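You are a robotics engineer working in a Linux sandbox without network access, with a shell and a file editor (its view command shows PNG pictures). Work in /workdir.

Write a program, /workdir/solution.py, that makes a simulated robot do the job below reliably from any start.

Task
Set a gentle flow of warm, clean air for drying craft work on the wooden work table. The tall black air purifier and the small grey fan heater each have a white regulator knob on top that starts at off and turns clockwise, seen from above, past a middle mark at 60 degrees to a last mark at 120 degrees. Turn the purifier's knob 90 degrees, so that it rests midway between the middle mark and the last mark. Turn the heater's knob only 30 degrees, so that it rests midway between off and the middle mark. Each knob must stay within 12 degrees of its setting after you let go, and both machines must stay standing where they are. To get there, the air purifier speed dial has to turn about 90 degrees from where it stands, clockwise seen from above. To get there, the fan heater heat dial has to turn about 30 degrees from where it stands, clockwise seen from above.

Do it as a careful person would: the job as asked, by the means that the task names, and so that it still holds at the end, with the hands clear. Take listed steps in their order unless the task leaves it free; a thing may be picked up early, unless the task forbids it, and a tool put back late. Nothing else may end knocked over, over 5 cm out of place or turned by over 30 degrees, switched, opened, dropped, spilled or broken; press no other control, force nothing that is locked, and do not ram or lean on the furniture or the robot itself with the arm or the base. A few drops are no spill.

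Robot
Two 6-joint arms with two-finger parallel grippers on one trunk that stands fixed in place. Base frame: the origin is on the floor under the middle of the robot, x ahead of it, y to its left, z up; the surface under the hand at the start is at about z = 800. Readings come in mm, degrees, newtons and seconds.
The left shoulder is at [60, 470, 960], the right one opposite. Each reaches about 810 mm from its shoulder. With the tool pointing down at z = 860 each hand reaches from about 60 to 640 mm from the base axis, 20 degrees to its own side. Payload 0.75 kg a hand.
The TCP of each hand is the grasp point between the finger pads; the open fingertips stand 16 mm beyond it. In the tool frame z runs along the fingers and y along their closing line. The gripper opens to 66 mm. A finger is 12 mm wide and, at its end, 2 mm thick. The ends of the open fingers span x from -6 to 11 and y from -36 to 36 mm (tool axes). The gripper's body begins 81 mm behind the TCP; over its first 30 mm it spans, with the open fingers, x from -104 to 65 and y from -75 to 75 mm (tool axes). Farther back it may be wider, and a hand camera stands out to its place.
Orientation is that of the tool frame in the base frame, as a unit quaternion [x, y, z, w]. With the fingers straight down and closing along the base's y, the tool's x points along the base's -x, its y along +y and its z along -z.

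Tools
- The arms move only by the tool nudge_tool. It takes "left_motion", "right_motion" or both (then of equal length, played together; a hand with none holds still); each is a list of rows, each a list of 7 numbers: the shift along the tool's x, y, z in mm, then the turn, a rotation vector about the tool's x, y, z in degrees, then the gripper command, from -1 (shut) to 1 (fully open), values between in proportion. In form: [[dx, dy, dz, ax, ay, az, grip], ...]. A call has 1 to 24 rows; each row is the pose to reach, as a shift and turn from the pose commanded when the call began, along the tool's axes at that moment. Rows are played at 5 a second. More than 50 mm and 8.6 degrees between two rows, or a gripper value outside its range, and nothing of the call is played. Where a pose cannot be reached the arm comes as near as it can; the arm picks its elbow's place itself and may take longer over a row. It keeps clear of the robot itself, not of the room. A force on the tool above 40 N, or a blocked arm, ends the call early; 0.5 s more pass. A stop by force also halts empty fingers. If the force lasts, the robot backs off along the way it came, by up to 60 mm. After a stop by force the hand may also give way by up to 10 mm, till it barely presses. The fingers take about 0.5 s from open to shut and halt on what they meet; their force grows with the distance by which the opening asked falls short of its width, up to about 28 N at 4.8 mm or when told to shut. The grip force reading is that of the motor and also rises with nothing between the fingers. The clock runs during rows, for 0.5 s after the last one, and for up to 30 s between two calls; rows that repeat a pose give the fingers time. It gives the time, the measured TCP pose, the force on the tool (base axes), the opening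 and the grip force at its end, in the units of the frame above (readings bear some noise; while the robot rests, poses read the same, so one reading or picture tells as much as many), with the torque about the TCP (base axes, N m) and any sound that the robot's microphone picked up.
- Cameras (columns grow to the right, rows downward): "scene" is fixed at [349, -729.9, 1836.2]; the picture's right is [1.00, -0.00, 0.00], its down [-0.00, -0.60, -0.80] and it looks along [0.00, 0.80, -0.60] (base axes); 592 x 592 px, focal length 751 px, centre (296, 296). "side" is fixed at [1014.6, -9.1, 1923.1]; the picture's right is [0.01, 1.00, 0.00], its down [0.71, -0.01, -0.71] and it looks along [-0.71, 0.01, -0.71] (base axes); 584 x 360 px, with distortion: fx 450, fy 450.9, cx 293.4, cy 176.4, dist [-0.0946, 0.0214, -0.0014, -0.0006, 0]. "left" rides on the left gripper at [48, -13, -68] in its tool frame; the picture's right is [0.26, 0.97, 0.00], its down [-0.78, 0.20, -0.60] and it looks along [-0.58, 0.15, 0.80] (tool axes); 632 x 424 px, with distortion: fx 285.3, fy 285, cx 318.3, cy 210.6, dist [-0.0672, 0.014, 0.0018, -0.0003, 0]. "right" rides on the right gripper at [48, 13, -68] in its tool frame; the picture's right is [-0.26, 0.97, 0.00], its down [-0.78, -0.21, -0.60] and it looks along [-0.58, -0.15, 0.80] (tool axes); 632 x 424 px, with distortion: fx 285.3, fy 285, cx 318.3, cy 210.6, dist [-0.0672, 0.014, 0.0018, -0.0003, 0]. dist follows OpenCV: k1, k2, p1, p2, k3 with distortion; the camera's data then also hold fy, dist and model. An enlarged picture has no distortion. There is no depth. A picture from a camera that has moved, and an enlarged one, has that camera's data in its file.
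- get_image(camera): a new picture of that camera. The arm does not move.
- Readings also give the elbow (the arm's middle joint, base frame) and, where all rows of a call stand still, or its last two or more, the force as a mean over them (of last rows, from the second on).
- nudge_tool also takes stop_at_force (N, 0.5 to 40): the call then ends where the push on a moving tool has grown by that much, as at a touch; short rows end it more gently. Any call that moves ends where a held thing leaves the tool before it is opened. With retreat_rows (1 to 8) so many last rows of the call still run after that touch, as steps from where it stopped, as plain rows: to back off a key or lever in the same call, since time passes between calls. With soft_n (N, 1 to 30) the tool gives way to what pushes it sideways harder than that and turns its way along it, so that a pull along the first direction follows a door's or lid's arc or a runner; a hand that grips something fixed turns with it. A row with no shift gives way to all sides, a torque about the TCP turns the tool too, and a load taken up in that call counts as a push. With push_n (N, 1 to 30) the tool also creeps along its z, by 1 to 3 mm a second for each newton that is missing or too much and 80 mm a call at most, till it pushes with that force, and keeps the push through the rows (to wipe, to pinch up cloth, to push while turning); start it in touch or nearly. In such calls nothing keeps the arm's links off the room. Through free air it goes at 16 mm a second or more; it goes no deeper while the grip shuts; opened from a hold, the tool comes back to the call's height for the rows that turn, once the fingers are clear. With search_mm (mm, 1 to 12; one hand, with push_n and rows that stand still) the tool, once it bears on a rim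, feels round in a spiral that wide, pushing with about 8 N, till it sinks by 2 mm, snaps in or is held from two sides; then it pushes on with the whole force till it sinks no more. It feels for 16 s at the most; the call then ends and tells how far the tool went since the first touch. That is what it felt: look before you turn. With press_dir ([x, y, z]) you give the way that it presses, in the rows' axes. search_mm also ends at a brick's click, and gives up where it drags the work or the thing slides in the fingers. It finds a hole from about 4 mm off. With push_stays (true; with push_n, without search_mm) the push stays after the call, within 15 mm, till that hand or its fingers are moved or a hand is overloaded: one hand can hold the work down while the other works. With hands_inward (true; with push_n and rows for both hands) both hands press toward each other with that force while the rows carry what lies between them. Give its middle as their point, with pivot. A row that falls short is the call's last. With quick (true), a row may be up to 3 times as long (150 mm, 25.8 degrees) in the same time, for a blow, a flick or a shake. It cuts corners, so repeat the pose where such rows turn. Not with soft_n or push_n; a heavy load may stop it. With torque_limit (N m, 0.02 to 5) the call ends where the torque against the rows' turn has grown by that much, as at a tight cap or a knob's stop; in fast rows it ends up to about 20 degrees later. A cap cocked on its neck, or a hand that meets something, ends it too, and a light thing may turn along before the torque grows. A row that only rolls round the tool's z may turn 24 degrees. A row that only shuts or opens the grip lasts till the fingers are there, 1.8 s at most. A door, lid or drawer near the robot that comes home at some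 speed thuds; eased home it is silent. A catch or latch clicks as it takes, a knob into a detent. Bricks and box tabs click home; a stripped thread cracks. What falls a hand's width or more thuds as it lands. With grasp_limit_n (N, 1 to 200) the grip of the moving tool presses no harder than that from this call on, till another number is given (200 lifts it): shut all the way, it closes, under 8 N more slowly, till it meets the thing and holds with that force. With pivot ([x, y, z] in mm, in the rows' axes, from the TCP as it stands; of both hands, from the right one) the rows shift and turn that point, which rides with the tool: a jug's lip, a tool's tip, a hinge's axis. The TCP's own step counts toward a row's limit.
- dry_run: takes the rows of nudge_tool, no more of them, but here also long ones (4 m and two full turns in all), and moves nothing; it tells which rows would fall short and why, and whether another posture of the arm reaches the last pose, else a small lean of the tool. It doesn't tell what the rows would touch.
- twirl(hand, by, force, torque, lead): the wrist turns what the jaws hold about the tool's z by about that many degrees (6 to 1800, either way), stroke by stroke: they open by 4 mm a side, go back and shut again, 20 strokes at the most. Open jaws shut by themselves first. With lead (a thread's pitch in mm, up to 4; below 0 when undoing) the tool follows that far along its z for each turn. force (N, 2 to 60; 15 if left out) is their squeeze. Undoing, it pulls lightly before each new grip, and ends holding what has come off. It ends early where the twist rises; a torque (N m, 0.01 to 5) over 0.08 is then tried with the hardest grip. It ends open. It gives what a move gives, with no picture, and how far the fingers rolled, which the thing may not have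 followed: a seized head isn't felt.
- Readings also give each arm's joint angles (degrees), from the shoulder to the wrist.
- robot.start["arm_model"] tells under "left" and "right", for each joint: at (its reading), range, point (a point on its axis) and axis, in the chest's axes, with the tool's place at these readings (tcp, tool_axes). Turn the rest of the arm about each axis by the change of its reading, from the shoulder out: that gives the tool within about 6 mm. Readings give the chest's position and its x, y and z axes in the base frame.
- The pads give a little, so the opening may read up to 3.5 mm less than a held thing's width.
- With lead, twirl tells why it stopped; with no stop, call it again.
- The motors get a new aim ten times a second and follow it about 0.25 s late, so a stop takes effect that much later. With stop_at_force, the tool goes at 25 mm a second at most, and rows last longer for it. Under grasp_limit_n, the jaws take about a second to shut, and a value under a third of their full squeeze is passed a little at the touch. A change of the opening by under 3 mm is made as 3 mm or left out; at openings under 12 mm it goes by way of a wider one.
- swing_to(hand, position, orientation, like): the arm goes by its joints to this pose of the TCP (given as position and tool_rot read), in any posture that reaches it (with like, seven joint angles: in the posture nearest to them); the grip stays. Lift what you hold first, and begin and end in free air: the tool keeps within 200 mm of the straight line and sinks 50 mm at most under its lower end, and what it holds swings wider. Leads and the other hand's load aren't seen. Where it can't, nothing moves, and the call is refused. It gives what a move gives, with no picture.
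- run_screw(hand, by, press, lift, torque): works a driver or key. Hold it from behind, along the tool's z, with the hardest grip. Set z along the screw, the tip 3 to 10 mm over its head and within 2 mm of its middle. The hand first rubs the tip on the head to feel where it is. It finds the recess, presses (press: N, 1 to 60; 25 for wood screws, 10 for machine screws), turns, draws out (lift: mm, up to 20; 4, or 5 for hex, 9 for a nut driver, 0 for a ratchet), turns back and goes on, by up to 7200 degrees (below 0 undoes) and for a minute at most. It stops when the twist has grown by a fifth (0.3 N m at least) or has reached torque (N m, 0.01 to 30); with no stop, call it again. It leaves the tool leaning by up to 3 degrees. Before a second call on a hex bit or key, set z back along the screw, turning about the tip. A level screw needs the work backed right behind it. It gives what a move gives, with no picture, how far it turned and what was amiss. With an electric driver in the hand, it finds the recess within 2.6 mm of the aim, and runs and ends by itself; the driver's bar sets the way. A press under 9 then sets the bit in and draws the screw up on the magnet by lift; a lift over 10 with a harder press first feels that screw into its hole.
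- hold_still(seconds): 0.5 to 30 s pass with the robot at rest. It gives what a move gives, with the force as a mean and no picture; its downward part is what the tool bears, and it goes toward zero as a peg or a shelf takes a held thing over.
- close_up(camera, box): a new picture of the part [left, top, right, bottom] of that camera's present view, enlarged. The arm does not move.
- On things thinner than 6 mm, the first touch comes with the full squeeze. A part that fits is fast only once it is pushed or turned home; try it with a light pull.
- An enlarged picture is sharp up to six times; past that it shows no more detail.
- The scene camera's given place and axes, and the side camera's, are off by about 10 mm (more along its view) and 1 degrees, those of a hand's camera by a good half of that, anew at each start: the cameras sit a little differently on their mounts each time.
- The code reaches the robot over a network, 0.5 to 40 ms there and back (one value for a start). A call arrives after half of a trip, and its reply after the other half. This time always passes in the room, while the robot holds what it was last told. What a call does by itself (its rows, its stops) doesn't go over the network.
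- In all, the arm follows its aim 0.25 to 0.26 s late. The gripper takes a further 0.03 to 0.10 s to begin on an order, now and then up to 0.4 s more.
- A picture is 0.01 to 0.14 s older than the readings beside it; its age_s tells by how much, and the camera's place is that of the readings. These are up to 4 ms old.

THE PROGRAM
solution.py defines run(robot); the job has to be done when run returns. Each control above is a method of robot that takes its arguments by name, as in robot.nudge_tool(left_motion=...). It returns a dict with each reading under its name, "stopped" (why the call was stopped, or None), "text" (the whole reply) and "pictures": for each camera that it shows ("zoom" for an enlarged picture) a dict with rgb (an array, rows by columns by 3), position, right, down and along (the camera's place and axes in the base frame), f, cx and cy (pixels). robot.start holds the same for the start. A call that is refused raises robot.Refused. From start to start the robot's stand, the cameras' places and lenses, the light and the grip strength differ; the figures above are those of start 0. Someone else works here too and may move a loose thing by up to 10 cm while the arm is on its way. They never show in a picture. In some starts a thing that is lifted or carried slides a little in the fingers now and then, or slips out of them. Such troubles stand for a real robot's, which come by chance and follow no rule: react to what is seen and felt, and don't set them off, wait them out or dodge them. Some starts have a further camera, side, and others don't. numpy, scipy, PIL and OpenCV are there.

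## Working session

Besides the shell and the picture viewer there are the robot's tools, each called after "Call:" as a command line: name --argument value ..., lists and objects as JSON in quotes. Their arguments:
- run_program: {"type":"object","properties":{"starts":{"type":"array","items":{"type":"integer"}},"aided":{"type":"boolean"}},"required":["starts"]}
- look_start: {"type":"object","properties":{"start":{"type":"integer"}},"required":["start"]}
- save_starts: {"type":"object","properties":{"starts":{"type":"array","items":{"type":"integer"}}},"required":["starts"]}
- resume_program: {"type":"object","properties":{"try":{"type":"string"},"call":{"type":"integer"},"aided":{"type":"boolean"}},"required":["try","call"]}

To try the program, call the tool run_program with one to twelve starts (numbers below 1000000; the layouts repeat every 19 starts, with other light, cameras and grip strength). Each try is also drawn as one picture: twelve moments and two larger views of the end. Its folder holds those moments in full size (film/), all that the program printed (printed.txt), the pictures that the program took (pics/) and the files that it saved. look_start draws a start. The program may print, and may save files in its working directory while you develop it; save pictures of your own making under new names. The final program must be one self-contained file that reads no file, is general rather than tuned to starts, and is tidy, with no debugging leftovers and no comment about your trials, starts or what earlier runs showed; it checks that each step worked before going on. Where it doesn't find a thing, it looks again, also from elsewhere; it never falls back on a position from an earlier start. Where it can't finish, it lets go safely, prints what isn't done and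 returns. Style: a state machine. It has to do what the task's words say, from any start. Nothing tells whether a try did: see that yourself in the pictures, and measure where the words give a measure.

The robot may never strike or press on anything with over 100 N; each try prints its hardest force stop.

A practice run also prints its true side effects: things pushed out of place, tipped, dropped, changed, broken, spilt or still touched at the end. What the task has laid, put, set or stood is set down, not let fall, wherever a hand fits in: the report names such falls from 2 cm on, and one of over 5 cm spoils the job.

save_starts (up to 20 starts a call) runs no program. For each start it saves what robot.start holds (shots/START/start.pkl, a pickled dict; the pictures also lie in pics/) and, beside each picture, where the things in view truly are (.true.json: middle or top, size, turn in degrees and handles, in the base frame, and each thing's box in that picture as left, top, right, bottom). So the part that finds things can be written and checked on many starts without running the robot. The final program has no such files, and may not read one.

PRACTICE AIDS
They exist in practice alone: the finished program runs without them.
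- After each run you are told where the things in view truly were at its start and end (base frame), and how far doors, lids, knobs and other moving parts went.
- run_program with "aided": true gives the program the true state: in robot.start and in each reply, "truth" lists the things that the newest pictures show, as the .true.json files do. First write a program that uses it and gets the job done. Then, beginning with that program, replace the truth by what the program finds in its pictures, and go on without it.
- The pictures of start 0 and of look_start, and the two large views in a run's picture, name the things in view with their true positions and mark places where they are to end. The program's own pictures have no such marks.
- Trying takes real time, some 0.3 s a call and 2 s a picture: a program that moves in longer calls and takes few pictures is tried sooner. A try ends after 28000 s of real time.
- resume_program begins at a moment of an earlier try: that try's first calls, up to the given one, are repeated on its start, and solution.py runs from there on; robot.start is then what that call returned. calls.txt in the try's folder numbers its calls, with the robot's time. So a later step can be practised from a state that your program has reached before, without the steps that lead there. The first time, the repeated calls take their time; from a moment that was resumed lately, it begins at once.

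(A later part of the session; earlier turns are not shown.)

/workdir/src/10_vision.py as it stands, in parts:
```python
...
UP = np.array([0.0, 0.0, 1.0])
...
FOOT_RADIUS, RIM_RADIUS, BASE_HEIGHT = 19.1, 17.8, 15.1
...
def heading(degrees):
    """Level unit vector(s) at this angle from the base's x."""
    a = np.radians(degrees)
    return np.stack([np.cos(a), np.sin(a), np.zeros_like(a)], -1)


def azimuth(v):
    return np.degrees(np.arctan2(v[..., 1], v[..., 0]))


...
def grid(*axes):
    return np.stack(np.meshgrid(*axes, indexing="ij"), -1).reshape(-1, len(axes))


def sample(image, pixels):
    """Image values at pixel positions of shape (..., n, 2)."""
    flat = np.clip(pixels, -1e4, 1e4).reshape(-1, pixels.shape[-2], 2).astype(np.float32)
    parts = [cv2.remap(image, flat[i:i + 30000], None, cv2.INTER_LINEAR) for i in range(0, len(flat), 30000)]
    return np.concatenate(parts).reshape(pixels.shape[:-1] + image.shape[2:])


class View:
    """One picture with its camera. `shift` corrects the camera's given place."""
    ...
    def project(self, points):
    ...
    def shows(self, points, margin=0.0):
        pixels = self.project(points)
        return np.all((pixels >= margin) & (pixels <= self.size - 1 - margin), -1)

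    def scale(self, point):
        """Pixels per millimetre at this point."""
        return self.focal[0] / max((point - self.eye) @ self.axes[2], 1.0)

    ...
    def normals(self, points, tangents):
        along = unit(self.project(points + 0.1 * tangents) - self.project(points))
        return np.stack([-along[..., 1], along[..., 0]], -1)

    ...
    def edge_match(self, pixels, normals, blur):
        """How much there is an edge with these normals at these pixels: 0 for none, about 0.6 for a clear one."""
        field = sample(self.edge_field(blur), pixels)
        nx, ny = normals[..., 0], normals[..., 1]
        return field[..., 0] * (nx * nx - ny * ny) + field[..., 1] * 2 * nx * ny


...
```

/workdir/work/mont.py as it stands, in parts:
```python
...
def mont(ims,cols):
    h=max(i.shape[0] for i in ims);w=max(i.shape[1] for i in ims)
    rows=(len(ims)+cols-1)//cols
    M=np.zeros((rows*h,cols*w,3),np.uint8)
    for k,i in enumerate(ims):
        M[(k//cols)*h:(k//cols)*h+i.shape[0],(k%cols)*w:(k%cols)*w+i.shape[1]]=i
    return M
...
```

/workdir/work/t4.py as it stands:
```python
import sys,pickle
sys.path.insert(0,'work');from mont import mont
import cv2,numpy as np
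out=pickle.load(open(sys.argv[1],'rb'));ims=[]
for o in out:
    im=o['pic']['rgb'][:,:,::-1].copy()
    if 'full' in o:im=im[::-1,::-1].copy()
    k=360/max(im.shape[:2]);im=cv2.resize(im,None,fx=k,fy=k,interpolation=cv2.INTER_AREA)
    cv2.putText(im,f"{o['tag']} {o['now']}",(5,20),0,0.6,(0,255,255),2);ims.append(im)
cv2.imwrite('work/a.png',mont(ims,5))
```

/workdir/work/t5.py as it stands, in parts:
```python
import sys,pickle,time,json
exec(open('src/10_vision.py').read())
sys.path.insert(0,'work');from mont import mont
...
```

Call:
run_program --starts '[1,7]' --aided true

```text
start 1: the program ran to its end; ended at 89 s after 52 calls; force stops 0; side effects: none; picture: runs/008_start1/film.png
truly, at the start (base frame, mm): air purifier speed dial middle [650.0, 200.0, 1204.0], turned to 0.0 degrees (shut 0.0, open 120.0); fan heater heat dial middle [620.0, -165.0, 1034.0], turned to 0.0 degrees (shut 0.0, open 120.0)
truly, at the end (base frame, mm): air purifier speed dial middle [650.0, 200.0, 1204.0], turned to 30.2 degrees (shut 0.0, open 120.0); fan heater heat dial middle [620.0, -165.0, 1034.0], turned to 0.0 degrees (shut 0.0, open 120.0)
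truly, parts that move: air purifier speed dial turns from 0 (shut) to 120 (open) degrees: 0 at the start, 0 to 32.4 on the way, 30.2 at the end; fan heater heat dial turns from 0 (shut) to 120 (open) degrees: 0 at the start, 0 to 0 on the way, 0 at the end
el 42.2 w 56.3 F [-0.8 -0.2  1.1] now 32.4
shut    aim [-3.6 -1.  33.4] at [-0.7 -0.6 24.5] phi 11.2 lean 65.2 sh 26.3 el 42.4 w 8.9 F [-13.6   2.6  -3.9] now 14.2
open    aim [-3.6 -0.5 33.9] at [-0.9 -1.1 25.9] phi -4.9 lean 64.0 sh 26.1 el 41.6 w 55.8 F [-20.6  -1.7 -14.8] now 30.0
shut    aim [-2.7 -0.7 34.5] at [ 0.2 -0.6 26. ] phi 11.0 lean 65.9 sh 26.2 el 42.7 w 9.0 F [-11.8   1.3  -3.3] now 14.2
open    aim [-2.8 -0.5 34.8] at [ 0.2  0.1 25.5] phi -4.7 lean 64.3 sh 26.1 el 41.8 w 55.5 F [-14.2  -0.9 -12. ] now 30.4
shut    aim [-2.7 -0.8 36.7] at [ 0.5 -0.3 28.5] phi 11.3 lean 66.3 sh 26.2 el 42.4 w 8.9 F [-14.6   2.2  -4.9] now 14.1
open    aim [-2.8 -0.6 37. ] at [ 0.5 -0.2 28.8] phi -4.6 lean 64.6 sh 26.4 el 41.0 w 56.4 F [-13.3   0.1  -9.3] now 30.2
back    aim [-18.   -1.   70.5] at [-6.6 -1.1 45.4] phi -5.0 lean 66.1 sh 24.9 el 41.0 w 56.4 F [23.5 -0.6 10.3] now 30.2
back    aim [-35.   -1.6 103.1] at [-22.3  -1.7  78.1] phi -4.9 lean 69.0 sh 21.8 el 41.1 w 56.4 F [ 3.  -0.4 -5.1] now 30.2
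away    aim [-140.   -0.  110.] at [-129.     1.3   98.2] phi -0.0 lean 61.8 sh 2.4 el 59.8 w 56.4 F [19.3  1.9 13.2] now 30.2
b60     aim [-60.   0.  70.] at [-61.    0.1  67.2] phi 0.0 lean 62.0 sh 14.9 el 49.4 w 56.4 F [-20.1  -0.2 -13.7] now 30.2
b45     aim [-45.  -0.  70.] at [-44.8  -0.1  67.4] phi -0.1 lean 62.6 sh 19.2 el 43.0 w 56.4 F [-24.    0.5 -19.1] now 30.2
b35     aim [-35.  -0.  70.] at [-34.7  -0.1  68. ] phi -0.1 lean 62.6 sh 22.8 el 37.0 w 56.4 F [-25.5   0.7 -19.6] now 30.2
b28     aim [-28.  -0.  70.] at [-27.4  -0.   68.3] phi 0.1 lean 62.6 sh 25.9 el 31.8 w 56.4 F [-26.4   0.2 -19.8] now 30.2
b22     aim [-22.  -0.  70.] at [-21.7   0.1  68.1] phi -0.0 lean 62.6 sh 28.6 el 27.2 w 56.4 F [-26.    0.2 -18.5] now 30.2
b17     aim [-17.   0.  70.] at [-17.   -0.   67.5] phi -0.0 lean 62.6 sh 31.5 el 21.9 w 56.4 F [-22.7   0.2 -15.8] now 30.2
b22     aim [-22.  -0.  70.] at [-11.6  -0.3  46. ] phi 0.0 lean 60.5 sh 30.6 el 27.1 w 56.4 F [31.3 -0.2 18.1] now 30.2
b28     aim [-28.  -0.  70.] at [-17.   -0.4  46.6] phi 0.0 lean 60.5 sh 28.1 el 31.4 w 56.4 F [31.5 -0.9 18.9] now 30.2
b35     aim [-35.  -0.  70.] at [-23.   -0.2  47.9] phi 0.0 lean 60.7 sh 25.6 el 35.4 w 56.4 F [30.9 -0.4 18.4] now 30.2
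b45     aim [-45.  -0.  70.] at [-33.5  -0.1  47.8] phi 0.0 lean 60.7 sh 21.8 el 41.7 w 56.4 F [29.3 -0.2 18.4] now 30.2
b60     aim [-60.   0.  70.] at [-50.3  -0.3  49.3] phi -0.0 lean 60.7 sh 16.9 el 49.3 w 56.4 F [17.4 -1.5  9. ] now 30.2

start 7: the program crashed; ended at 64 s after 34 calls; force stops 0; side effects: purifier dial is still touched; picture: runs/008_start7/film.png
truly, at the start (base frame, mm): air purifier speed dial middle [650.0, 200.0, 1204.0], turned to 0.0 degrees (shut 0.0, open 120.0); fan heater heat dial middle [620.0, -165.0, 1034.0], turned to 0.0 degrees (shut 0.0, open 120.0)
truly, at the end (base frame, mm): air purifier speed dial middle [650.0, 200.0, 1204.0], turned to 21.1 degrees (shut 0.0, open 120.0); fan heater heat dial middle [620.0, -165.0, 1034.0], turned to 0.0 degrees (shut 0.0, open 120.0); air purifier middle [650.0, 200.0, 1011.0], turned -90.0 degrees; pencil middle [866.0, 195.0, 895.0], turned 90.0 degrees; pencil middle [866.0, 240.0, 895.0], turned 90.0 degrees; fan heater middle [620.0, -100.0, 926.0], turned -90.0 degrees
truly, parts that move: air purifier speed dial turns from 0 (shut) to 120 (open) degrees: 0 at the start, 0 to 30.2 on the way, 21.1 at the end; fan heater heat dial turns from 0 (shut) to 120 (open) degrees: 0 at the start, 0 to 0 on the way, 0 at the end
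5 -3.7] ang 1.0 tilt [-2.2  2.7  0. ] q 0.49 0.51 true 0.0
far     aim [-113.3   -3.5   83.7] at [-112.9   -3.9   81.4] phi 0.3 lean 62.2 sh 3.7 el 63.8 w 56.1 F [-14.4  -0.3 -11.4] now 0.0
  look near: K [ 3.9  2.2 -4.4] ang 1.7 tilt [-2.4  2.7  0. ] q 0.49 0.50 true 0.0
near    aim [-32.6   1.3  38.7] at [-33.4  -1.3  34.9] phi -0.0 lean 62.1 sh 18.7 el 52.1 w 56.1 F [-18.1   0.1  -9.2] now 0.0
in      aim [ 0.8  2.6 19.8] at [ 0.5 -0.6 14.5] phi 0.1 lean 62.3 sh 26.4 el 44.0 w 56.1 F [-23.5  -0.3 -13.9] now 0.0
ease    aim [-3.2  2.5 30.1] at [ 0.1 -0.5 19.5] phi -0.1 lean 62.6 sh 26.6 el 42.9 w 56.1 F [-18.2  -0.6 -12.7] now 0.0
  look in: K [ 3.3  1.6 -2.7] ang 1.5 tilt [-1.6 -3.1  0. ] q 0.39 0.32 true 0.0
in      aim [-2.6  3.1 28.4] at [ 0.7  0.1 17.9] phi -0.1 lean 62.6 sh 26.6 el 42.9 w 56.1 F [-18.2  -0.6 -12.7] now 0.0
shut    aim [-2.8 -0.3 25.9] at [-0.4  1.6 16.2] phi 11.3 lean 64.1 sh 26.3 el 44.7 w 35.4 F [ 3.   0.7 -0.6] now 0.2
open    aim [-2.9 -0.3 26.2] at [-0.1 -1.  15.7] phi -4.8 lean 62.5 sh 26.5 el 43.5 w 56.4 F [ 8.7 -0.4  5.5] now 15.4
shut    aim [-2.2  0.7 24.3] at [ 0.3  1.  20.5] phi 10.9 lean 64.6 sh 26.5 el 44.0 w 34.5 F [-15.7   3.4  -4.4] now 14.6
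open    aim [-2.2  1.2 24.8] at [ 0.3 -0.6 17.7] phi -5.1 lean 63.1 sh 26.4 el 43.6 w 56.4 F [11.9  0.2  9.5] now 26.4
shut    aim [-2.3 -0.1 29. ] at [-0.7  1.4 25.6] phi 11.3 lean 65.0 sh 26.4 el 43.2 w 9.0 F [-10.7   0.1   0. ] now 15.2
open    aim [-2.3  0.9 29. ] at [-0.4 -0.8 25. ] phi -4.4 lean 63.8 sh 26.2 el 42.9 w 55.8 F [4.  0.1 3. ] now 30.0
shut    aim [-1.1 -0.9 29.4] at [ 0.3  1.7 24.2] phi 11.5 lean 65.5 sh 26.3 el 44.0 w 9.0 F [-11.4   3.3  -0.8] now 14.9
open    aim [-1.1 -0.2 29.6] at [ 0.7 -0.9 23.9] phi -4.6 lean 64.0 sh 26.4 el 42.9 w 55.8 F [3.9 0.4 2.4] now 30.2
Traceback (most recent call last):
  File "solution.py", line 491, in run
    a.set_opening(0,grasp_limit_n=12);rep('shut')
    ~~~~~~~~~~~~~^^^^^^^^^^^^^^^^^^^^
  File "solution.py", line 425, in set_opening
    self.play([self.aim] * 3, **options)
    ~~~~~~~~~^^^^^^^^^^^^^^^^^^^^^^^^^^^
  File "solution.py", line 418, in play
    raise Halted(reply["stopped"])
<run_path>.Halted: stopped in row 3 (left hand): the held thing left the tool; the commanded pose is now the measured one
```

```bash
cd /workdir; head -14 runs/008_start1/printed.txt | cut -c1-170; python work/t4.py runs/007_start0/e6.pkl; ls runs/008_start7/pics
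```

```text
left fingers [5.4 0.  4.6] 0.71
lean 63.0 az -24.6
  look far: K [0.3 0.6 4.9] ang 0.9 tilt [-1.2  0.3  0. ] q 0.54 0.53 true 0.0
far     aim [-110.3   -0.6   75.1] at [-111.9    1.    71.5] phi 0.4 lean 62.1 sh 3.2 el 64.7 w 56.0 F [-14.9   0.8 -12.5] now 0.0
  look near: K [ 0.1 -0.9  4.7] ang 1.3 tilt [-1.4  0.4  0. ] q 0.55 0.49 true 0.0
near    aim [-31.8   1.5  38.2] at [-32.4   1.6  35.6] phi 0.2 lean 62.4 sh 18.6 el 50.5 w 56.0 F [-22.6  -0.1 -15.7] now 0.0
in      aim [ 0.6 -0.1 18.6] at [-0.4  0.5 16.5] phi 0.2 lean 62.4 sh 26.1 el 42.3 w 56.0 F [-23.9   1.1 -14.3] now 0.0
ease    aim [-3.5 -0.1 28.7] at [-0.3  0.4 18.4] phi 0.1 lean 62.5 sh 26.2 el 41.8 w 56.0 F [-2.1  0.9 -2.4] now 0.0
  look in: K [ 0.8 -1.4  4.4] ang 2.2 tilt [-1.3  0.1  0. ] q 0.53 0.35 true 0.0
in      aim [-4.1  0.4 29.1] at [-0.9  0.9 18.7] phi 0.1 lean 62.5 sh 26.2 el 41.8 w 56.0 F [-2.1  0.9 -2.4] now 0.0
shut    aim [-4.3 -0.8 29.7] at [-0.7 -0.8 20.3] phi 11.2 lean 64.7 sh 26.3 el 42.9 w 35.0 F [-8.  -0.1  0.1] now 0.3
open    aim [-4.3 -0.8 29.7] at [-0.6 -1.7 19.7] phi -4.5 lean 63.3 sh 26.2 el 42.2 w 56.0 F [12.8  0.  10.4] now 16.1
shut    aim [-3.   0.2 28.3] at [ 0.1 -0.6 20. ] phi 11.2 lean 64.9 sh 26.2 el 43.1 w 35.3 F [-18.4   2.8  -7.2] now 16.2
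open    aim [-3.1  0.5 28.8] at [ 0.2 -0.7 19.7] phi -4.7 lean 63.4 sh 26.2 el 42.2 w 56.3 F [-0.8 -0.2  1.1] now 32.4
000_left.json
000_left.png
000_right.json
000_right.png
000_scene.json
000_scene.png
000_side.json
000_side.png
004_left.json
004_left.png
005_zoom.json
005_zoom.png
007_left.json
007_left.png
008_zoom.json
008_zoom.png
012_left.json
012_left.png
013_zoom.json
013_zoom.png
```

View /workdir/runs/008_start7/film.png

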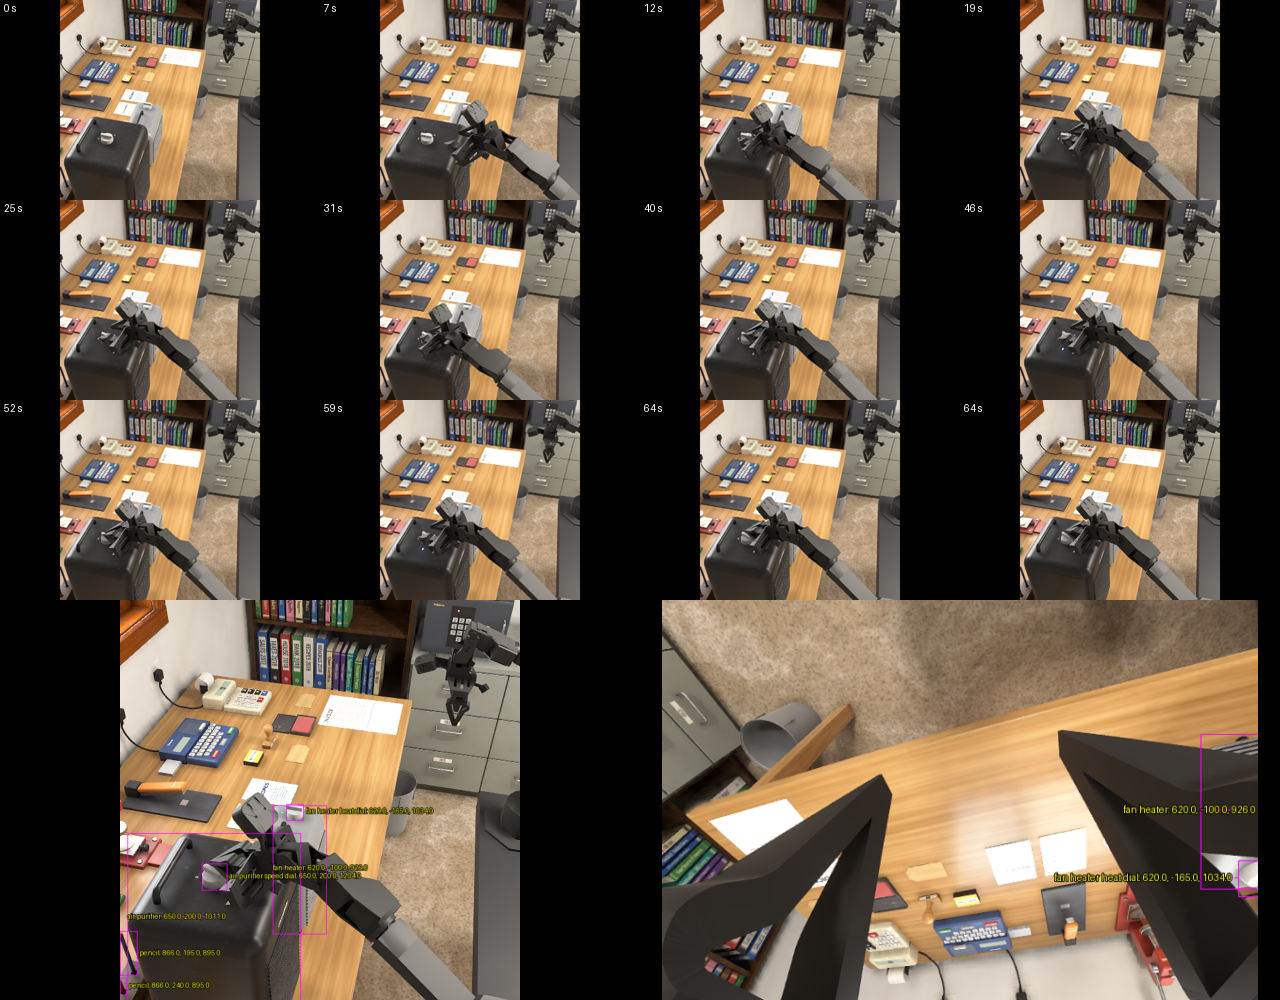

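Call:
save_starts --starts '[19,20,21,22,23,24,25,26,27,28,29,30,31,32,33,34,35,36,37,38]'

```text
shots/19: start.pkl, pics/000_scene.true.json, pics/000_right.true.json, pics/000_left.true.json, pics/000_side.true.json
shots/20: start.pkl, pics/000_scene.true.json, pics/000_right.true.json, pics/000_left.true.json, pics/000_side.true.json
shots/21: start.pkl, pics/000_scene.true.json, pics/000_right.true.json, pics/000_left.true.json, pics/000_side.true.json
shots/22: start.pkl, pics/000_scene.true.json, pics/000_right.true.json, pics/000_left.true.json, pics/000_side.true.json
shots/23: start.pkl, pics/000_scene.true.json, pics/000_right.true.json, pics/000_left.true.json, pics/000_side.true.json
shots/24: start.pkl, pics/000_scene.true.json, pics/000_right.true.json, pics/000_left.true.json, pics/000_side.true.json
shots/25: start.pkl, pics/000_scene.true.json, pics/000_right.true.json, pics/000_left.true.json, pics/000_side.true.json
shots/26: start.pkl, pics/000_scene.true.json, pics/000_right.true.json, pics/000_left.true.json, pics/000_side.true.json
shots/27: start.pkl, pics/000_scene.true.json, pics/000_right.true.json, pics/000_left.true.json, pics/000_side.true.json
shots/28: start.pkl, pics/000_scene.true.json, pics/000_right.true.json, pics/000_left.true.json, pics/000_side.true.json
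shots/29: start.pkl, pics/000_scene.true.json, pics/000_right.true.json, pics/000_left.true.json, pics/000_side.true.json
shots/30: start.pkl, pics/000_scene.true.json, pics/000_right.true.json, pics/000_left.true.json, pics/000_side.true.json
shots/31: start.pkl, pics/000_scene.true.json, pics/000_right.true.json, pics/000_left.true.json, pics/000_side.true.json
shots/32: start.pkl, pics/000_scene.true.json, pics/000_right.true.json, pics/000_left.true.json, pics/000_side.true.json
shots/33: start.pkl, pics/000_scene.true.json, pics/000_right.true.json, pics/000_left.true.json, pics/000_side.true.json
shots/34: start.pkl, pics/000_scene.true.json, pics/000_right.true.json, pics/000_left.true.json, pics/000_side.true.json
shots/35: start.pkl, pics/000_scene.true.json, pics/000_right.true.json, pics/000_left.true.json, pics/000_side.true.json
shots/36: start.pkl, pics/000_scene.true.json, pics/000_right.true.json, pics/000_left.true.json, pics/000_side.true.json
shots/37: start.pkl, pics/000_scene.true.json, pics/000_right.true.json, pics/000_left.true.json, pics/000_side.true.json
shots/38: start.pkl, pics/000_scene.true.json, pics/000_right.true.json, pics/000_left.true.json, pics/000_side.true.json
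```

Call:
save_starts --starts '[1001,1002,1003,1004,1005,1006,1007,1008,1009,1010,1011,1012,1013,1014,1015,1016,1017,1018,1019,1020]'

```text
shots/1001: start.pkl, pics/000_scene.true.json, pics/000_right.true.json, pics/000_left.true.json, pics/000_side.true.json
shots/1002: start.pkl, pics/000_scene.true.json, pics/000_right.true.json, pics/000_left.true.json, pics/000_side.true.json
shots/1003: start.pkl, pics/000_scene.true.json, pics/000_right.true.json, pics/000_left.true.json, pics/000_side.true.json
shots/1004: start.pkl, pics/000_scene.true.json, pics/000_right.true.json, pics/000_left.true.json, pics/000_side.true.json
shots/1005: start.pkl, pics/000_scene.true.json, pics/000_right.true.json, pics/000_left.true.json, pics/000_side.true.json
shots/1006: start.pkl, pics/000_scene.true.json, pics/000_right.true.json, pics/000_left.true.json, pics/000_side.true.json
shots/1007: start.pkl, pics/000_scene.true.json, pics/000_right.true.json, pics/000_left.true.json, pics/000_side.true.json
shots/1008: start.pkl, pics/000_scene.true.json, pics/000_right.true.json, pics/000_left.true.json, pics/000_side.true.json
shots/1009: start.pkl, pics/000_scene.true.json, pics/000_right.true.json, pics/000_left.true.json, pics/000_side.true.json
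shots/1010: start.pkl, pics/000_scene.true.json, pics/000_right.true.json, pics/000_left.true.json, pics/000_side.true.json
shots/1011: start.pkl, pics/000_scene.true.json, pics/000_right.true.json, pics/000_left.true.json, pics/000_side.true.json
shots/1012: start.pkl, pics/000_scene.true.json, pics/000_right.true.json, pics/000_left.true.json, pics/000_side.true.json
shots/1013: start.pkl, pics/000_scene.true.json, pics/000_right.true.json, pics/000_left.true.json, pics/000_side.true.json
shots/1014: start.pkl, pics/000_scene.true.json, pics/000_right.true.json, pics/000_left.true.json, pics/000_side.true.json
shots/1015: start.pkl, pics/000_scene.true.json, pics/000_right.true.json, pics/000_left.true.json, pics/000_side.true.json
shots/1016: start.pkl, pics/000_scene.true.json, pics/000_right.true.json, pics/000_left.true.json, pics/000_side.true.json
shots/1017: start.pkl, pics/000_scene.true.json, pics/000_right.true.json, pics/000_left.true.json, pics/000_side.true.json
shots/1018: start.pkl, pics/000_scene.true.json, pics/000_right.true.json, pics/000_left.true.json, pics/000_side.true.json
shots/1019: start.pkl, pics/000_scene.true.json, pics/000_right.true.json, pics/000_left.true.json, pics/000_side.true.json
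shots/1020: start.pkl, pics/000_scene.true.json, pics/000_right.true.json, pics/000_left.true.json, pics/000_side.true.json
```

Call:
save_starts --starts '[500001,500002,500003,500004,500005,500006,500007,500008,500009,500010,500011,500012,500013,500014,500015,500016,500017,500018,500019,500020]'

```text
shots/500001: start.pkl, pics/000_scene.true.json, pics/000_right.true.json, pics/000_left.true.json, pics/000_side.true.json
shots/500002: start.pkl, pics/000_scene.true.json, pics/000_right.true.json, pics/000_left.true.json, pics/000_side.true.json
shots/500003: start.pkl, pics/000_scene.true.json, pics/000_right.true.json, pics/000_left.true.json, pics/000_side.true.json
shots/500004: start.pkl, pics/000_scene.true.json, pics/000_right.true.json, pics/000_left.true.json, pics/000_side.true.json
shots/500005: start.pkl, pics/000_scene.true.json, pics/000_right.true.json, pics/000_left.true.json, pics/000_side.true.json
shots/500006: start.pkl, pics/000_scene.true.json, pics/000_right.true.json, pics/000_left.true.json, pics/000_side.true.json
shots/500007: start.pkl, pics/000_scene.true.json, pics/000_right.true.json, pics/000_left.true.json, pics/000_side.true.json
shots/500008: start.pkl, pics/000_scene.true.json, pics/000_right.true.json, pics/000_left.true.json, pics/000_side.true.json
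shots/500009: start.pkl, pics/000_scene.true.json, pics/000_right.true.json, pics/000_left.true.json, pics/000_side.true.json
shots/500010: start.pkl, pics/000_scene.true.json, pics/000_right.true.json, pics/000_left.true.json, pics/000_side.true.json
shots/500011: start.pkl, pics/000_scene.true.json, pics/000_right.true.json, pics/000_left.true.json, pics/000_side.true.json
shots/500012: start.pkl, pics/000_scene.true.json, pics/000_right.true.json, pics/000_left.true.json, pics/000_side.true.json
shots/500013: start.pkl, pics/000_scene.true.json, pics/000_right.true.json, pics/000_left.true.json, pics/000_side.true.json
shots/500014: start.pkl, pics/000_scene.true.json, pics/000_right.true.json, pics/000_left.true.json, pics/000_side.true.json
shots/500015: start.pkl, pics/000_scene.true.json, pics/000_right.true.json, pics/000_left.true.json, pics/000_side.true.json
shots/500016: start.pkl, pics/000_scene.true.json, pics/000_right.true.json, pics/000_left.true.json, pics/000_side.true.json
shots/500017: start.pkl, pics/000_scene.true.json, pics/000_right.true.json, pics/000_left.true.json, pics/000_side.true.json
shots/500018: start.pkl, pics/000_scene.true.json, pics/000_right.true.json, pics/000_left.true.json, pics/000_side.true.json
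shots/500019: start.pkl, pics/000_scene.true.json, pics/000_right.true.json, pics/000_left.true.json, pics/000_side.true.json
shots/500020: start.pkl, pics/000_scene.true.json, pics/000_right.true.json, pics/000_left.true.json, pics/000_side.true.json
```

```bash
cd /workdir; ls src work; cat > work/data.py <<'E'
import pickle,json,os,glob,numpy as np
def starts():
    return sorted(int(d) for d in os.listdir('shots') if d.isdigit())
def load(i):
    return pickle.load(open(f'shots/{i}/start.pkl','rb'))
def truth(i):
    out={}
    for cam in('scene','side','left','right'):
        f=f'shots/{i}/pics/000_{cam}.true.json'
        if os.path.exists(f):
            for t in json.load(open(f))['things']:
                if 'dial' in t['name']:
                    k='purifier' if 'purifier' in t['name'] else 'heater'
                    out[k]=np.array(t['pivot']);out[k,cam]=t['box']
    return out
if __name__=='__main__':
    for i in starts():
        t=truth(i);s=load(i)
        print(i,t.get('purifier'),t.get('heater'),[k for k in[(m,c) for m in('purifier','heater') for c in('scene','side')] if k not in t],np.round(s['pictures']['scene']['position']),s['pictures']['scene']['rgb'].shape[:2],round(s['pictures']['scene']['f']),np.round(s['left_position']))
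E
python work/data.py
```

```text
src:
10_vision.py
20_arm.py

work:
a.png
b.png
e1.py
e2.py
e3.py
e4.py
e5.py
e6.py
e7.py
fing.py
fing2.py
k1.py
kin.py
lib0.py
m_scene_0.png
m_scene_1.png
m_side_0.png
m_side_1.png
mont.py
shape.py
t1.py
t2.py
t3.py
t4.py
t5.pyTraceback (most recent call last):
  File "/workdir/work/data.py", line 18, in <module>
    t=truth(i);s=load(i)
  File "/workdir/work/data.py", line 14, in truth
    out[k]=np.array(t['pivot']);out[k,cam]=t['box']
                                           ~^^^^^^^
KeyError: 'box'
```

```bash
cd /workdir; sed -i "s/out\[k\]=np.array(t\['pivot'\]);out\[k,cam\]=t\['box'\]/out[k]=np.array(t['pivot'])\n                    if 'box' in t:out[k,cam]=t['box']/" work/data.py; python work/data.py
```

```text
0 [ 500.  200. 1193.] [ 470. -165. 1023.] [] [ 349. -730. 1836.] (592, 592) 751 [ 300.  470. 1158.]
1 [ 650.  200. 1193.] [ 620. -165. 1023.] [] [1035.  961. 1943.] (592, 592) 813 [ 300.  470. 1158.]
2 [ 450.  200. 1193.] [ 420. -165. 1023.] [] [ 362. -759. 1787.] (592, 592) 746 [ 300.  470. 1158.]
3 [ 500.  200. 1193.] [ 470. -165. 1023.] [] [ 864.  551. 1816.] (592, 592) 665 [ 300.  470. 1158.]
4 [ 650.  200. 1193.] [ 620. -165. 1023.] [] [1026. -211. 2015.] (592, 592) 570 [ 300.  470. 1158.]
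5 [ 450.  200. 1193.] [ 420. -165. 1023.] [] [ 832.  273. 1976.] (592, 592) 560 [ 300.  471. 1158.]
6 [ 500.  200. 1193.] [ 470. -165. 1023.] [] [ 990. -184. 1920.] (592, 592) 545 [ 300.  470. 1158.]
7 [ 650.  200. 1193.] [ 620. -165. 1023.] [] [ 365.  738. 1859.] (592, 592) 813 [ 300.  470. 1158.]
8 [ 450.  200. 1193.] [ 420. -165. 1023.] [] [ 428. -590. 1964.] (592, 592) 757 [ 301.  470. 1158.]
9 [ 500.  200. 1193.] [ 470. -165. 1023.] [] [1080. -372. 1713.] (592, 592) 561 [ 301.  470. 1158.]
10 [ 650.  200. 1193.] [ 620. -165. 1023.] [] [1115. -510. 1753.] (592, 592) 542 [ 300.  471. 1158.]
11 [ 450.  200. 1193.] [ 420. -165. 1023.] [] [ 372. -557. 2001.] (592, 592) 765 [ 300.  470. 1159.]
12 [ 500.  200. 1193.] [ 470. -165. 1023.] [] [ 886. -163. 2012.] (592, 592) 549 [ 301.  469. 1158.]
13 [ 650.  200. 1193.] [ 620. -165. 1023.] [] [ 435.  637. 1976.] (592, 592) 813 [ 300.  470. 1158.]
14 [ 450.  200. 1193.] [ 420. -165. 1023.] [] [-230. -594. 1725.] (592, 592) 654 [ 300.  470. 1158.]
15 [ 650.  200. 1193.] [ 620. -165. 1023.] [] [ 944. -288. 2046.] (592, 592) 813 [ 300.  470. 1158.]
16 [ 450.  200. 1193.] [ 420. -165. 1023.] [] [  90. -723. 1802.] (592, 592) 534 [ 300.  470. 1158.]
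17 [ 450.  200. 1193.] [ 420. -165. 1023.] [] [ 902.  751. 2106.] (592, 592) 813 [ 301.  471. 1158.]
18 [ 450.  200. 1193.] [ 420. -165. 1023.] [] [ 842.  249. 1979.] (592, 592) 552 [ 300.  470. 1159.]
19 [ 500.  200. 1193.] [ 470. -165. 1023.] [] [ 733.  716. 1722.] (592, 592) 789 [ 300.  470. 1158.]
20 [ 650.  200. 1193.] [ 620. -165. 1023.] [] [1084.  122. 1990.] (592, 592) 589 [ 300.  470. 1158.]
21 [ 450.  200. 1193.] [ 420. -165. 1023.] [] [ 967.  -68. 1911.] (592, 592) 516 [ 300.  470. 1158.]
22 [ 500.  200. 1193.] [ 470. -165. 1023.] [] [1073. -143. 1840.] (592, 592) 536 [ 300.  470. 1159.]
23 [ 650.  200. 1193.] [ 620. -165. 1023.] [] [1021.  896. 2040.] (592, 592) 813 [ 300.  470. 1158.]
24 [ 450.  200. 1193.] [ 420. -165. 1023.] [] [ 893.  -66. 1979.] (592, 592) 519 [ 300.  471. 1158.]
25 [ 500.  200. 1193.] [ 470. -165. 1023.] [] [ 710.  624. 1854.] (592, 592) 790 [ 300.  470. 1158.]
26 [ 650.  200. 1193.] [ 620. -165. 1023.] [] [1246. -114. 1814.] (592, 592) 592 [ 300.  470. 1158.]
27 [ 450.  200. 1193.] [ 420. -165. 1023.] [] [-207.  603. 1732.] (592, 592) 680 [ 300.  470. 1158.]
28 [ 500.  200. 1193.] [ 470. -165. 1023.] [] [ 998.  235. 1896.] (592, 592) 551 [ 301.  470. 1158.]
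29 [ 650.  200. 1193.] [ 620. -165. 1023.] [] [ 877.  725. 1734.] (592, 592) 650 [ 300.  471. 1158.]
30 [ 450.  200. 1193.] [ 420. -165. 1023.] [] [ 906.   99. 1965.] (592, 592) 520 [ 300.  470. 1158.]
31 [ 500.  200. 1193.] [ 470. -165. 1023.] [] [1053.  -33. 1880.] (592, 592) 533 [ 300.  469. 1158.]
32 [ 650.  200. 1193.] [ 620. -165. 1023.] [] [ 840. -623. 1889.] (592, 592) 582 [ 300.  470. 1158.]
33 [ 450.  200. 1193.] [ 420. -165. 1023.] [] [ 888.  280. 1928.] (592, 592) 551 [ 300.  470. 1158.]
34 [ 650.  200. 1193.] [ 620. -165. 1023.] [] [ 946.  662. 1762.] (592, 592) 631 [ 300.  470. 1158.]
35 [ 450.  200. 1193.] [ 420. -165. 1023.] [] [  81. -700. 1828.] (592, 592) 530 [ 300.  471. 1158.]
36 [ 450.  200. 1193.] [ 420. -165. 1023.] [] [ 849. -188. 1993.] (592, 592) 536 [ 300.  471. 1158.]
37 [ 450.  200. 1193.] [ 420. -165. 1023.] [] [ 958.  169. 1902.] (592, 592) 523 [ 300.  470. 1158.]
38 [ 500.  200. 1193.] [ 470. -165. 1023.] [] [1060. -311. 1786.] (592, 592) 555 [ 301.  470. 1158.]
1001 [ 650.  200. 1193.] [ 620. -165. 1023.] [] [1217. -155. 1844.] (592, 592) 594 [ 300.  470. 1158.]
1002 [ 450.  200. 1193.] [ 420. -165. 1023.] [] [ 822. -182. 2014.] (592, 592) 538 [ 300.  470. 1158.]
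1003 [ 650.  200. 1193.] [ 620. -165. 1023.] [] [ 979. -270. 2030.] (592, 592) 553 [ 300.  470. 1158.]
1004 [ 450.  200. 1193.] [ 420. -165. 1023.] [] [ 896. -531. 1747.] (592, 592) 588 [ 300.  470. 1158.]
1005 [ 450.  200. 1193.] [ 420. -165. 1023.] [] [ 896.   24. 1980.] (592, 592) 517 [ 301.  470. 1158.]
1006 [ 450.  200. 1193.] [ 420. -165. 1023.] [] [ 780. -602. 1786.] (592, 592) 650 [ 300.  470. 1159.]
1007 [ 500.  200. 1193.] [ 470. -165. 1023.] [] [ 926. -253. 1951.] (592, 592) 561 [ 300.  470. 1158.]
1008 [ 650.  200. 1193.] [ 620. -165. 1023.] [] [ 226.  546. 2008.] (592, 592) 765 [ 300.  470. 1158.]
1009 [ 450.  200. 1193.] [ 420. -165. 1023.] [] [ 853. -132. 2001.] (592, 592) 528 [ 300.  470. 1158.]
1010 [ 500.  200. 1193.] [ 470. -165. 1023.] [] [ 276. -697. 1869.] (592, 592) 758 [ 300.  470. 1158.]
1011 [ 650.  200. 1193.] [ 620. -165. 1023.] [] [1242. -226. 1783.] (592, 592) 586 [ 300.  470. 1158.]
1012 [ 450.  200. 1193.] [ 420. -165. 1023.] [] [ 653.  657. 1812.] (592, 592) 813 [ 300.  471. 1158.]
1013 [ 500.  200. 1193.] [ 470. -165. 1023.] [] [ 406.  685. 1888.] (592, 592) 813 [ 300.  470. 1158.]
1014 [ 650.  200. 1193.] [ 620. -165. 1023.] [] [  80. -556. 1932.] (592, 592) 813 [ 300.  470. 1158.]
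1015 [ 450.  200. 1193.] [ 420. -165. 1023.] [] [ 955. -131. 1911.] (592, 592) 521 [ 300.  470. 1158.]
1016 [ 500.  200. 1193.] [ 470. -165. 1023.] [] [1091. -171. 1808.] (592, 592) 537 [ 301.  470. 1158.]
1017 [ 650.  200. 1193.] [ 620. -165. 1023.] [] [1132. -492. 1750.] (592, 592) 542 [ 300.  471. 1158.]
1018 [ 450.  200. 1193.] [ 420. -165. 1023.] [] [ 891.   54. 1982.] (592, 592) 518 [ 300.  470. 1158.]
1019 [ 500.  200. 1193.] [ 470. -165. 1023.] [] [ 982. -219. 1917.] (592, 592) 550 [ 301.  469. 1158.]
1020 [ 650.  200. 1193.] [ 620. -165. 1023.] [] [1208. -188. 1845.] (592, 592) 592 [ 300.  470. 1158.]
500001 [ 450.  200. 1193.] [ 420. -165. 1023.] [] [ 910.  -76. 1966.] (592, 592) 518 [ 300.  470. 1158.]
500002 [ 450.  200. 1193.] [ 420. -165. 1023.] [] [-149. -583. 1816.] (592, 592) 631 [ 301.  470. 1158.]
500003 [ 450.  200. 1193.] [ 420. -165. 1023.] [] [ 822. -610. 1733.] (592, 592) 631 [ 300.  470. 1159.]
500004 [ 500.  200. 1193.] [ 470. -165. 1023.] [] [ 777. -660. 1763.] (592, 592) 657 [ 300.  470. 1158.]
500005 [ 650.  200. 1193.] [ 620. -165. 1023.] [] [ 832.  701. 1803.] (592, 592) 667 [ 300.  470. 1158.]
500006 [ 450.  200. 1193.] [ 420. -165. 1023.] [] [ 922.   61. 1954.] (592, 592) 518 [ 300.  470. 1158.]
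500007 [ 500.  200. 1193.] [ 470. -165. 1023.] [] [1009. -443. 1754.] (592, 592) 564 [ 300.  470. 1158.]
500008 [ 650.  200. 1193.] [ 620. -165. 1023.] [] [ 817. -647. 1875.] (592, 592) 592 [ 300.  470. 1158.]
500009 [ 450.  200. 1193.] [ 420. -165. 1023.] [] [ 800. -239. 2013.] (592, 592) 554 [ 300.  470. 1158.]
500010 [ 500.  200. 1193.] [ 470. -165. 1023.] [] [ 826.  304. 2008.] (592, 592) 590 [ 300.  470. 1158.]
500011 [ 650.  200. 1193.] [ 620. -165. 1023.] [] [ 933.  739. 2237.] (592, 592) 813 [ 300.  470. 1158.]
500012 [ 450.  200. 1193.] [ 420. -165. 1023.] [] [ 867. -271. 1948.] (592, 592) 553 [ 301.  470. 1158.]
500013 [ 500.  200. 1193.] [ 470. -165. 1023.] [] [1002. -107. 1926.] (592, 592) 538 [ 301.  469. 1158.]
500014 [ 650.  200. 1193.] [ 620. -165. 1023.] [] [1115.  102. 1966.] (592, 592) 589 [ 300.  470. 1158.]
500015 [ 450.  200. 1193.] [ 420. -165. 1023.] [] [ 828.  162. 2014.] (592, 592) 535 [ 300.  470. 1158.]
500016 [ 500.  200. 1193.] [ 470. -165. 1023.] [] [ 974. -209. 1928.] (592, 592) 550 [ 300.  470. 1158.]
500017 [ 650.  200. 1193.] [ 620. -165. 1023.] [] [1057. -181. 2000.] (592, 592) 580 [ 300.  470. 1158.]
500018 [ 450.  200. 1193.] [ 420. -165. 1023.] [] [ 996. -311. 1800.] (592, 592) 538 [ 300.  470. 1158.]
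500019 [ 650.  200. 1193.] [ 620. -165. 1023.] [] [1069.  426. 1877.] (592, 592) 633 [ 300.  470. 1158.]
500020 [ 450.  200. 1193.] [ 420. -165. 1023.] [] [ 194.  608. 1950.] (592, 592) 813 [ 300.  471. 1158.]
```

```bash
cd /workdir; cat > work/t6.py <<'E'
import sys
sys.path.insert(0,'work');from mont import mont;import data,cv2,numpy as np
ims=[]
for i in data.starts():
    t=data.truth(i);s=data.load(i);im=s['pictures']['scene']['rgb'][:,:,::-1]
    l,u,r,b=t[sys.argv[1],'scene'];c=np.array([l+r,u+b])/2;k=150/(4*(r-l))
    im=cv2.warpAffine(im,np.array([[k,0,75-k*c[0]],[0,k,75-k*c[1]]]),(150,150),flags=cv2.INTER_CUBIC)
    cv2.putText(im,str(i),(2,12),0,0.4,(0,255,255),1);ims.append(im)
cv2.imwrite('work/a.png',mont(ims,10))
E
python work/t6.py heater
```

```text
(no output)
```

View /workdir/work/a.png

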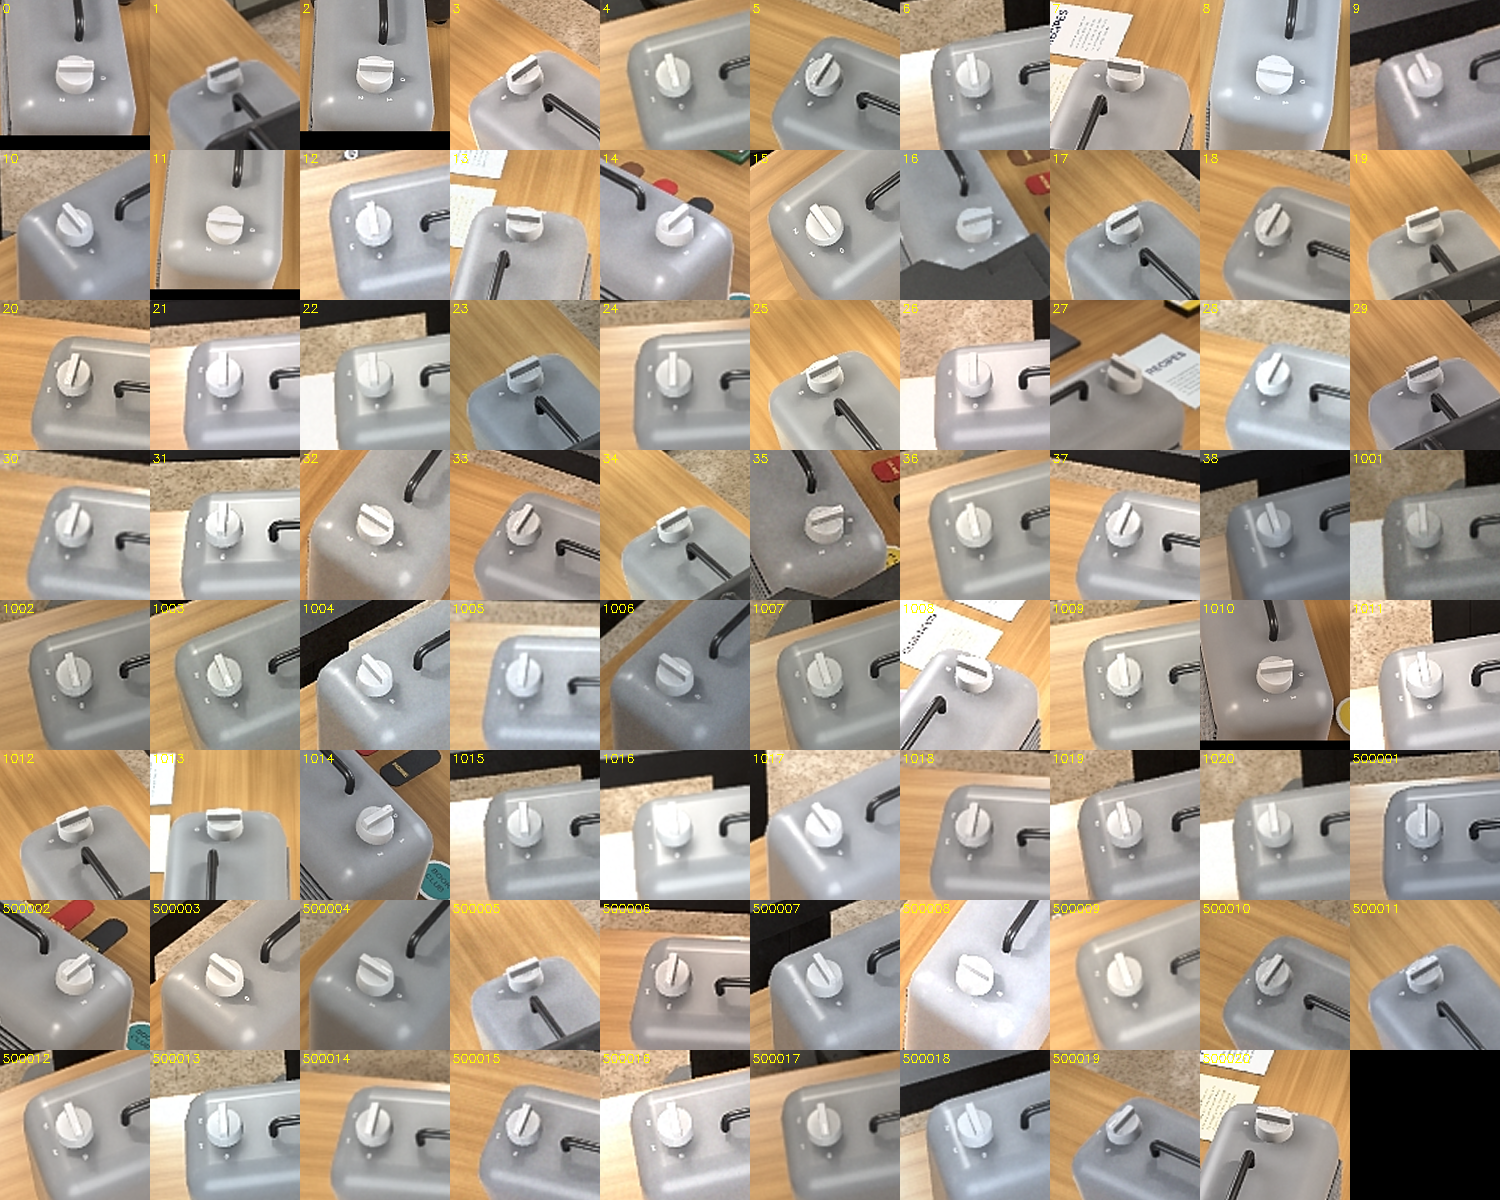

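```bash
cd /workdir; cat > work/t7.py <<'E'
import sys,time,pickle
sys.path.insert(0,'work');import data
exec(open('src/10_vision.py').read())
def feats(view,top):
    smooth = cv2.GaussianBlur(view.rgb, (0, 0), 0.8)
    light = np.log(smooth.mean(2) + 30)
    colour = (smooth.max(2) - smooth.min(2)) / (smooth.max(2) + 30)
    spots = grid(np.arange(200.0, 900.0, 2.0), np.arange(-600.0, 600.0, 2.0), [top])
    spots = spots[view.shows(spots + 10 * UP, 4)]
    mid=view.project(spots+15*UP)[:,None]
    spots=spots[(sample(colour,mid)[:,0]<.25)&(sample(cv2.dilate(light,np.ones((7,7))),mid)[:,0]>np.median(light)-.15)]
    toward = azimuth(view.eye - spots)[:, None]
    def ring(r,z,angles):return spots[:,None]+r*heading(toward+angles)+z*UP
    def edge(r,z,angles):
        P=ring(r,z,angles);return view.edge_match(view.project(P),view.normals(P,heading(toward+angles+90)),0.7)
    near=edge(FOOT_RADIUS,0,np.arange(-84,85,12.));far=edge(RIM_RADIUS,BASE_HEIGHT-1,np.arange(96,265,12.))
    e=(near.mean(1)+far.mean(1))/2
    keep=np.argsort(-e)[:6000];spots=spots[keep];toward=toward[keep];near=near[keep];far=far[keep]
    inside=view.project(np.concatenate([ring(r,z,np.arange(0,360,45.)) for r,z in((13,15),(6,20))],1))
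    beside=view.project(np.concatenate([ring(r,0,np.arange(-100,101,20.)) for r in(25,34)],1))
    body=view.project(np.concatenate([ring(40,-z,np.arange(-90,91,30.)) for z in(20,60,100)],1))
    li,lb,lh=(sample(light,p) for p in(inside,beside,body));ci,cb,ch=(sample(colour,p) for p in(inside,beside,body))
    F=np.stack([near.mean(1),far.mean(1),np.percentile(li,70,axis=1)-np.percentile(lb,70,axis=1),np.percentile(li,10,axis=1)-np.median(lb,1),
      np.percentile(ci,70,axis=1),np.percentile(cb,80,axis=1),np.percentile(ch,70,axis=1),np.percentile(lb,85,axis=1)-np.percentile(lb,15,axis=1),
      np.percentile(li,70,axis=1)-np.percentile(light,75),np.percentile(li,70,axis=1)-np.median(lh,1),np.abs(np.median(lb,1)-np.median(lh,1))],1)
    return spots,F
if __name__=='__main__':
    R={}
    for i in data.starts():
        t=data.truth(i);s=data.load(i)
        for cam in('scene','side'):
            v=View(s['pictures'][cam])
            for m in('purifier','heater'):
                t0=time.time();sp,F=feats(v,t[m][2]);l,u,r,b=t[m,cam]
                d=np.linalg.norm(v.project(sp+11*UP)-[(l+r)/2,(u+b)/2],axis=1)/v.scale(t[m])
                R[i,cam,m]=(sp.astype('f4'),F.astype('f4'),d.astype('f4'))
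        print(i,f'{time.time()-t0:.1f}',end=';',flush=True)
    pickle.dump(R,open('work/feats.pkl','wb'))
E
time python work/t7.py
```

```text
0 0.4;1 0.6;2 0.7;3 0.5;4 0.3;5 0.4;6 0.4;7 0.6;8 0.4;9 0.4;10 0.6;11 0.3;12 0.6;13 0.6;14 0.4;15 0.6;16 0.5;17 0.3;18 0.7;19 0.4;20 0.5;21 0.7;22 0.5;23 0.7;24 0.4;25 0.3;26 0.7;27 0.3;28 0.4;29 0.6;30 0.7;31 0.5;32 0.7;33 0.4;34 0.7;35 0.7;36 0.4;37 0.4;38 0.7;1001 0.5;1002 0.7;1003 0.4;1004 0.4;1005 0.9;1006 0.8;1007 0.8;1008 0.6;1009 0.7;1010 0.4;1011 0.5;1012 0.5;1013 0.4;1014 0.5;1015 0.5;1016 0.6;1017 0.5;1018 0.5;1019 0.8;1020 0.6;500001 0.5;500002 0.8;500003 0.6;500004 0.5;500005 0.8;500006 0.4;500007 0.8;500008 0.4;500009 0.3;500010 0.5;500011 0.5;500012 0.8;500013 0.8;500014 0.5;500015 0.7;500016 0.5;500017 0.4;500018 0.7;500019 0.5;500020 0.4;
real	3m4.040s
user	3m26.569s
sys	0m15.583s
```

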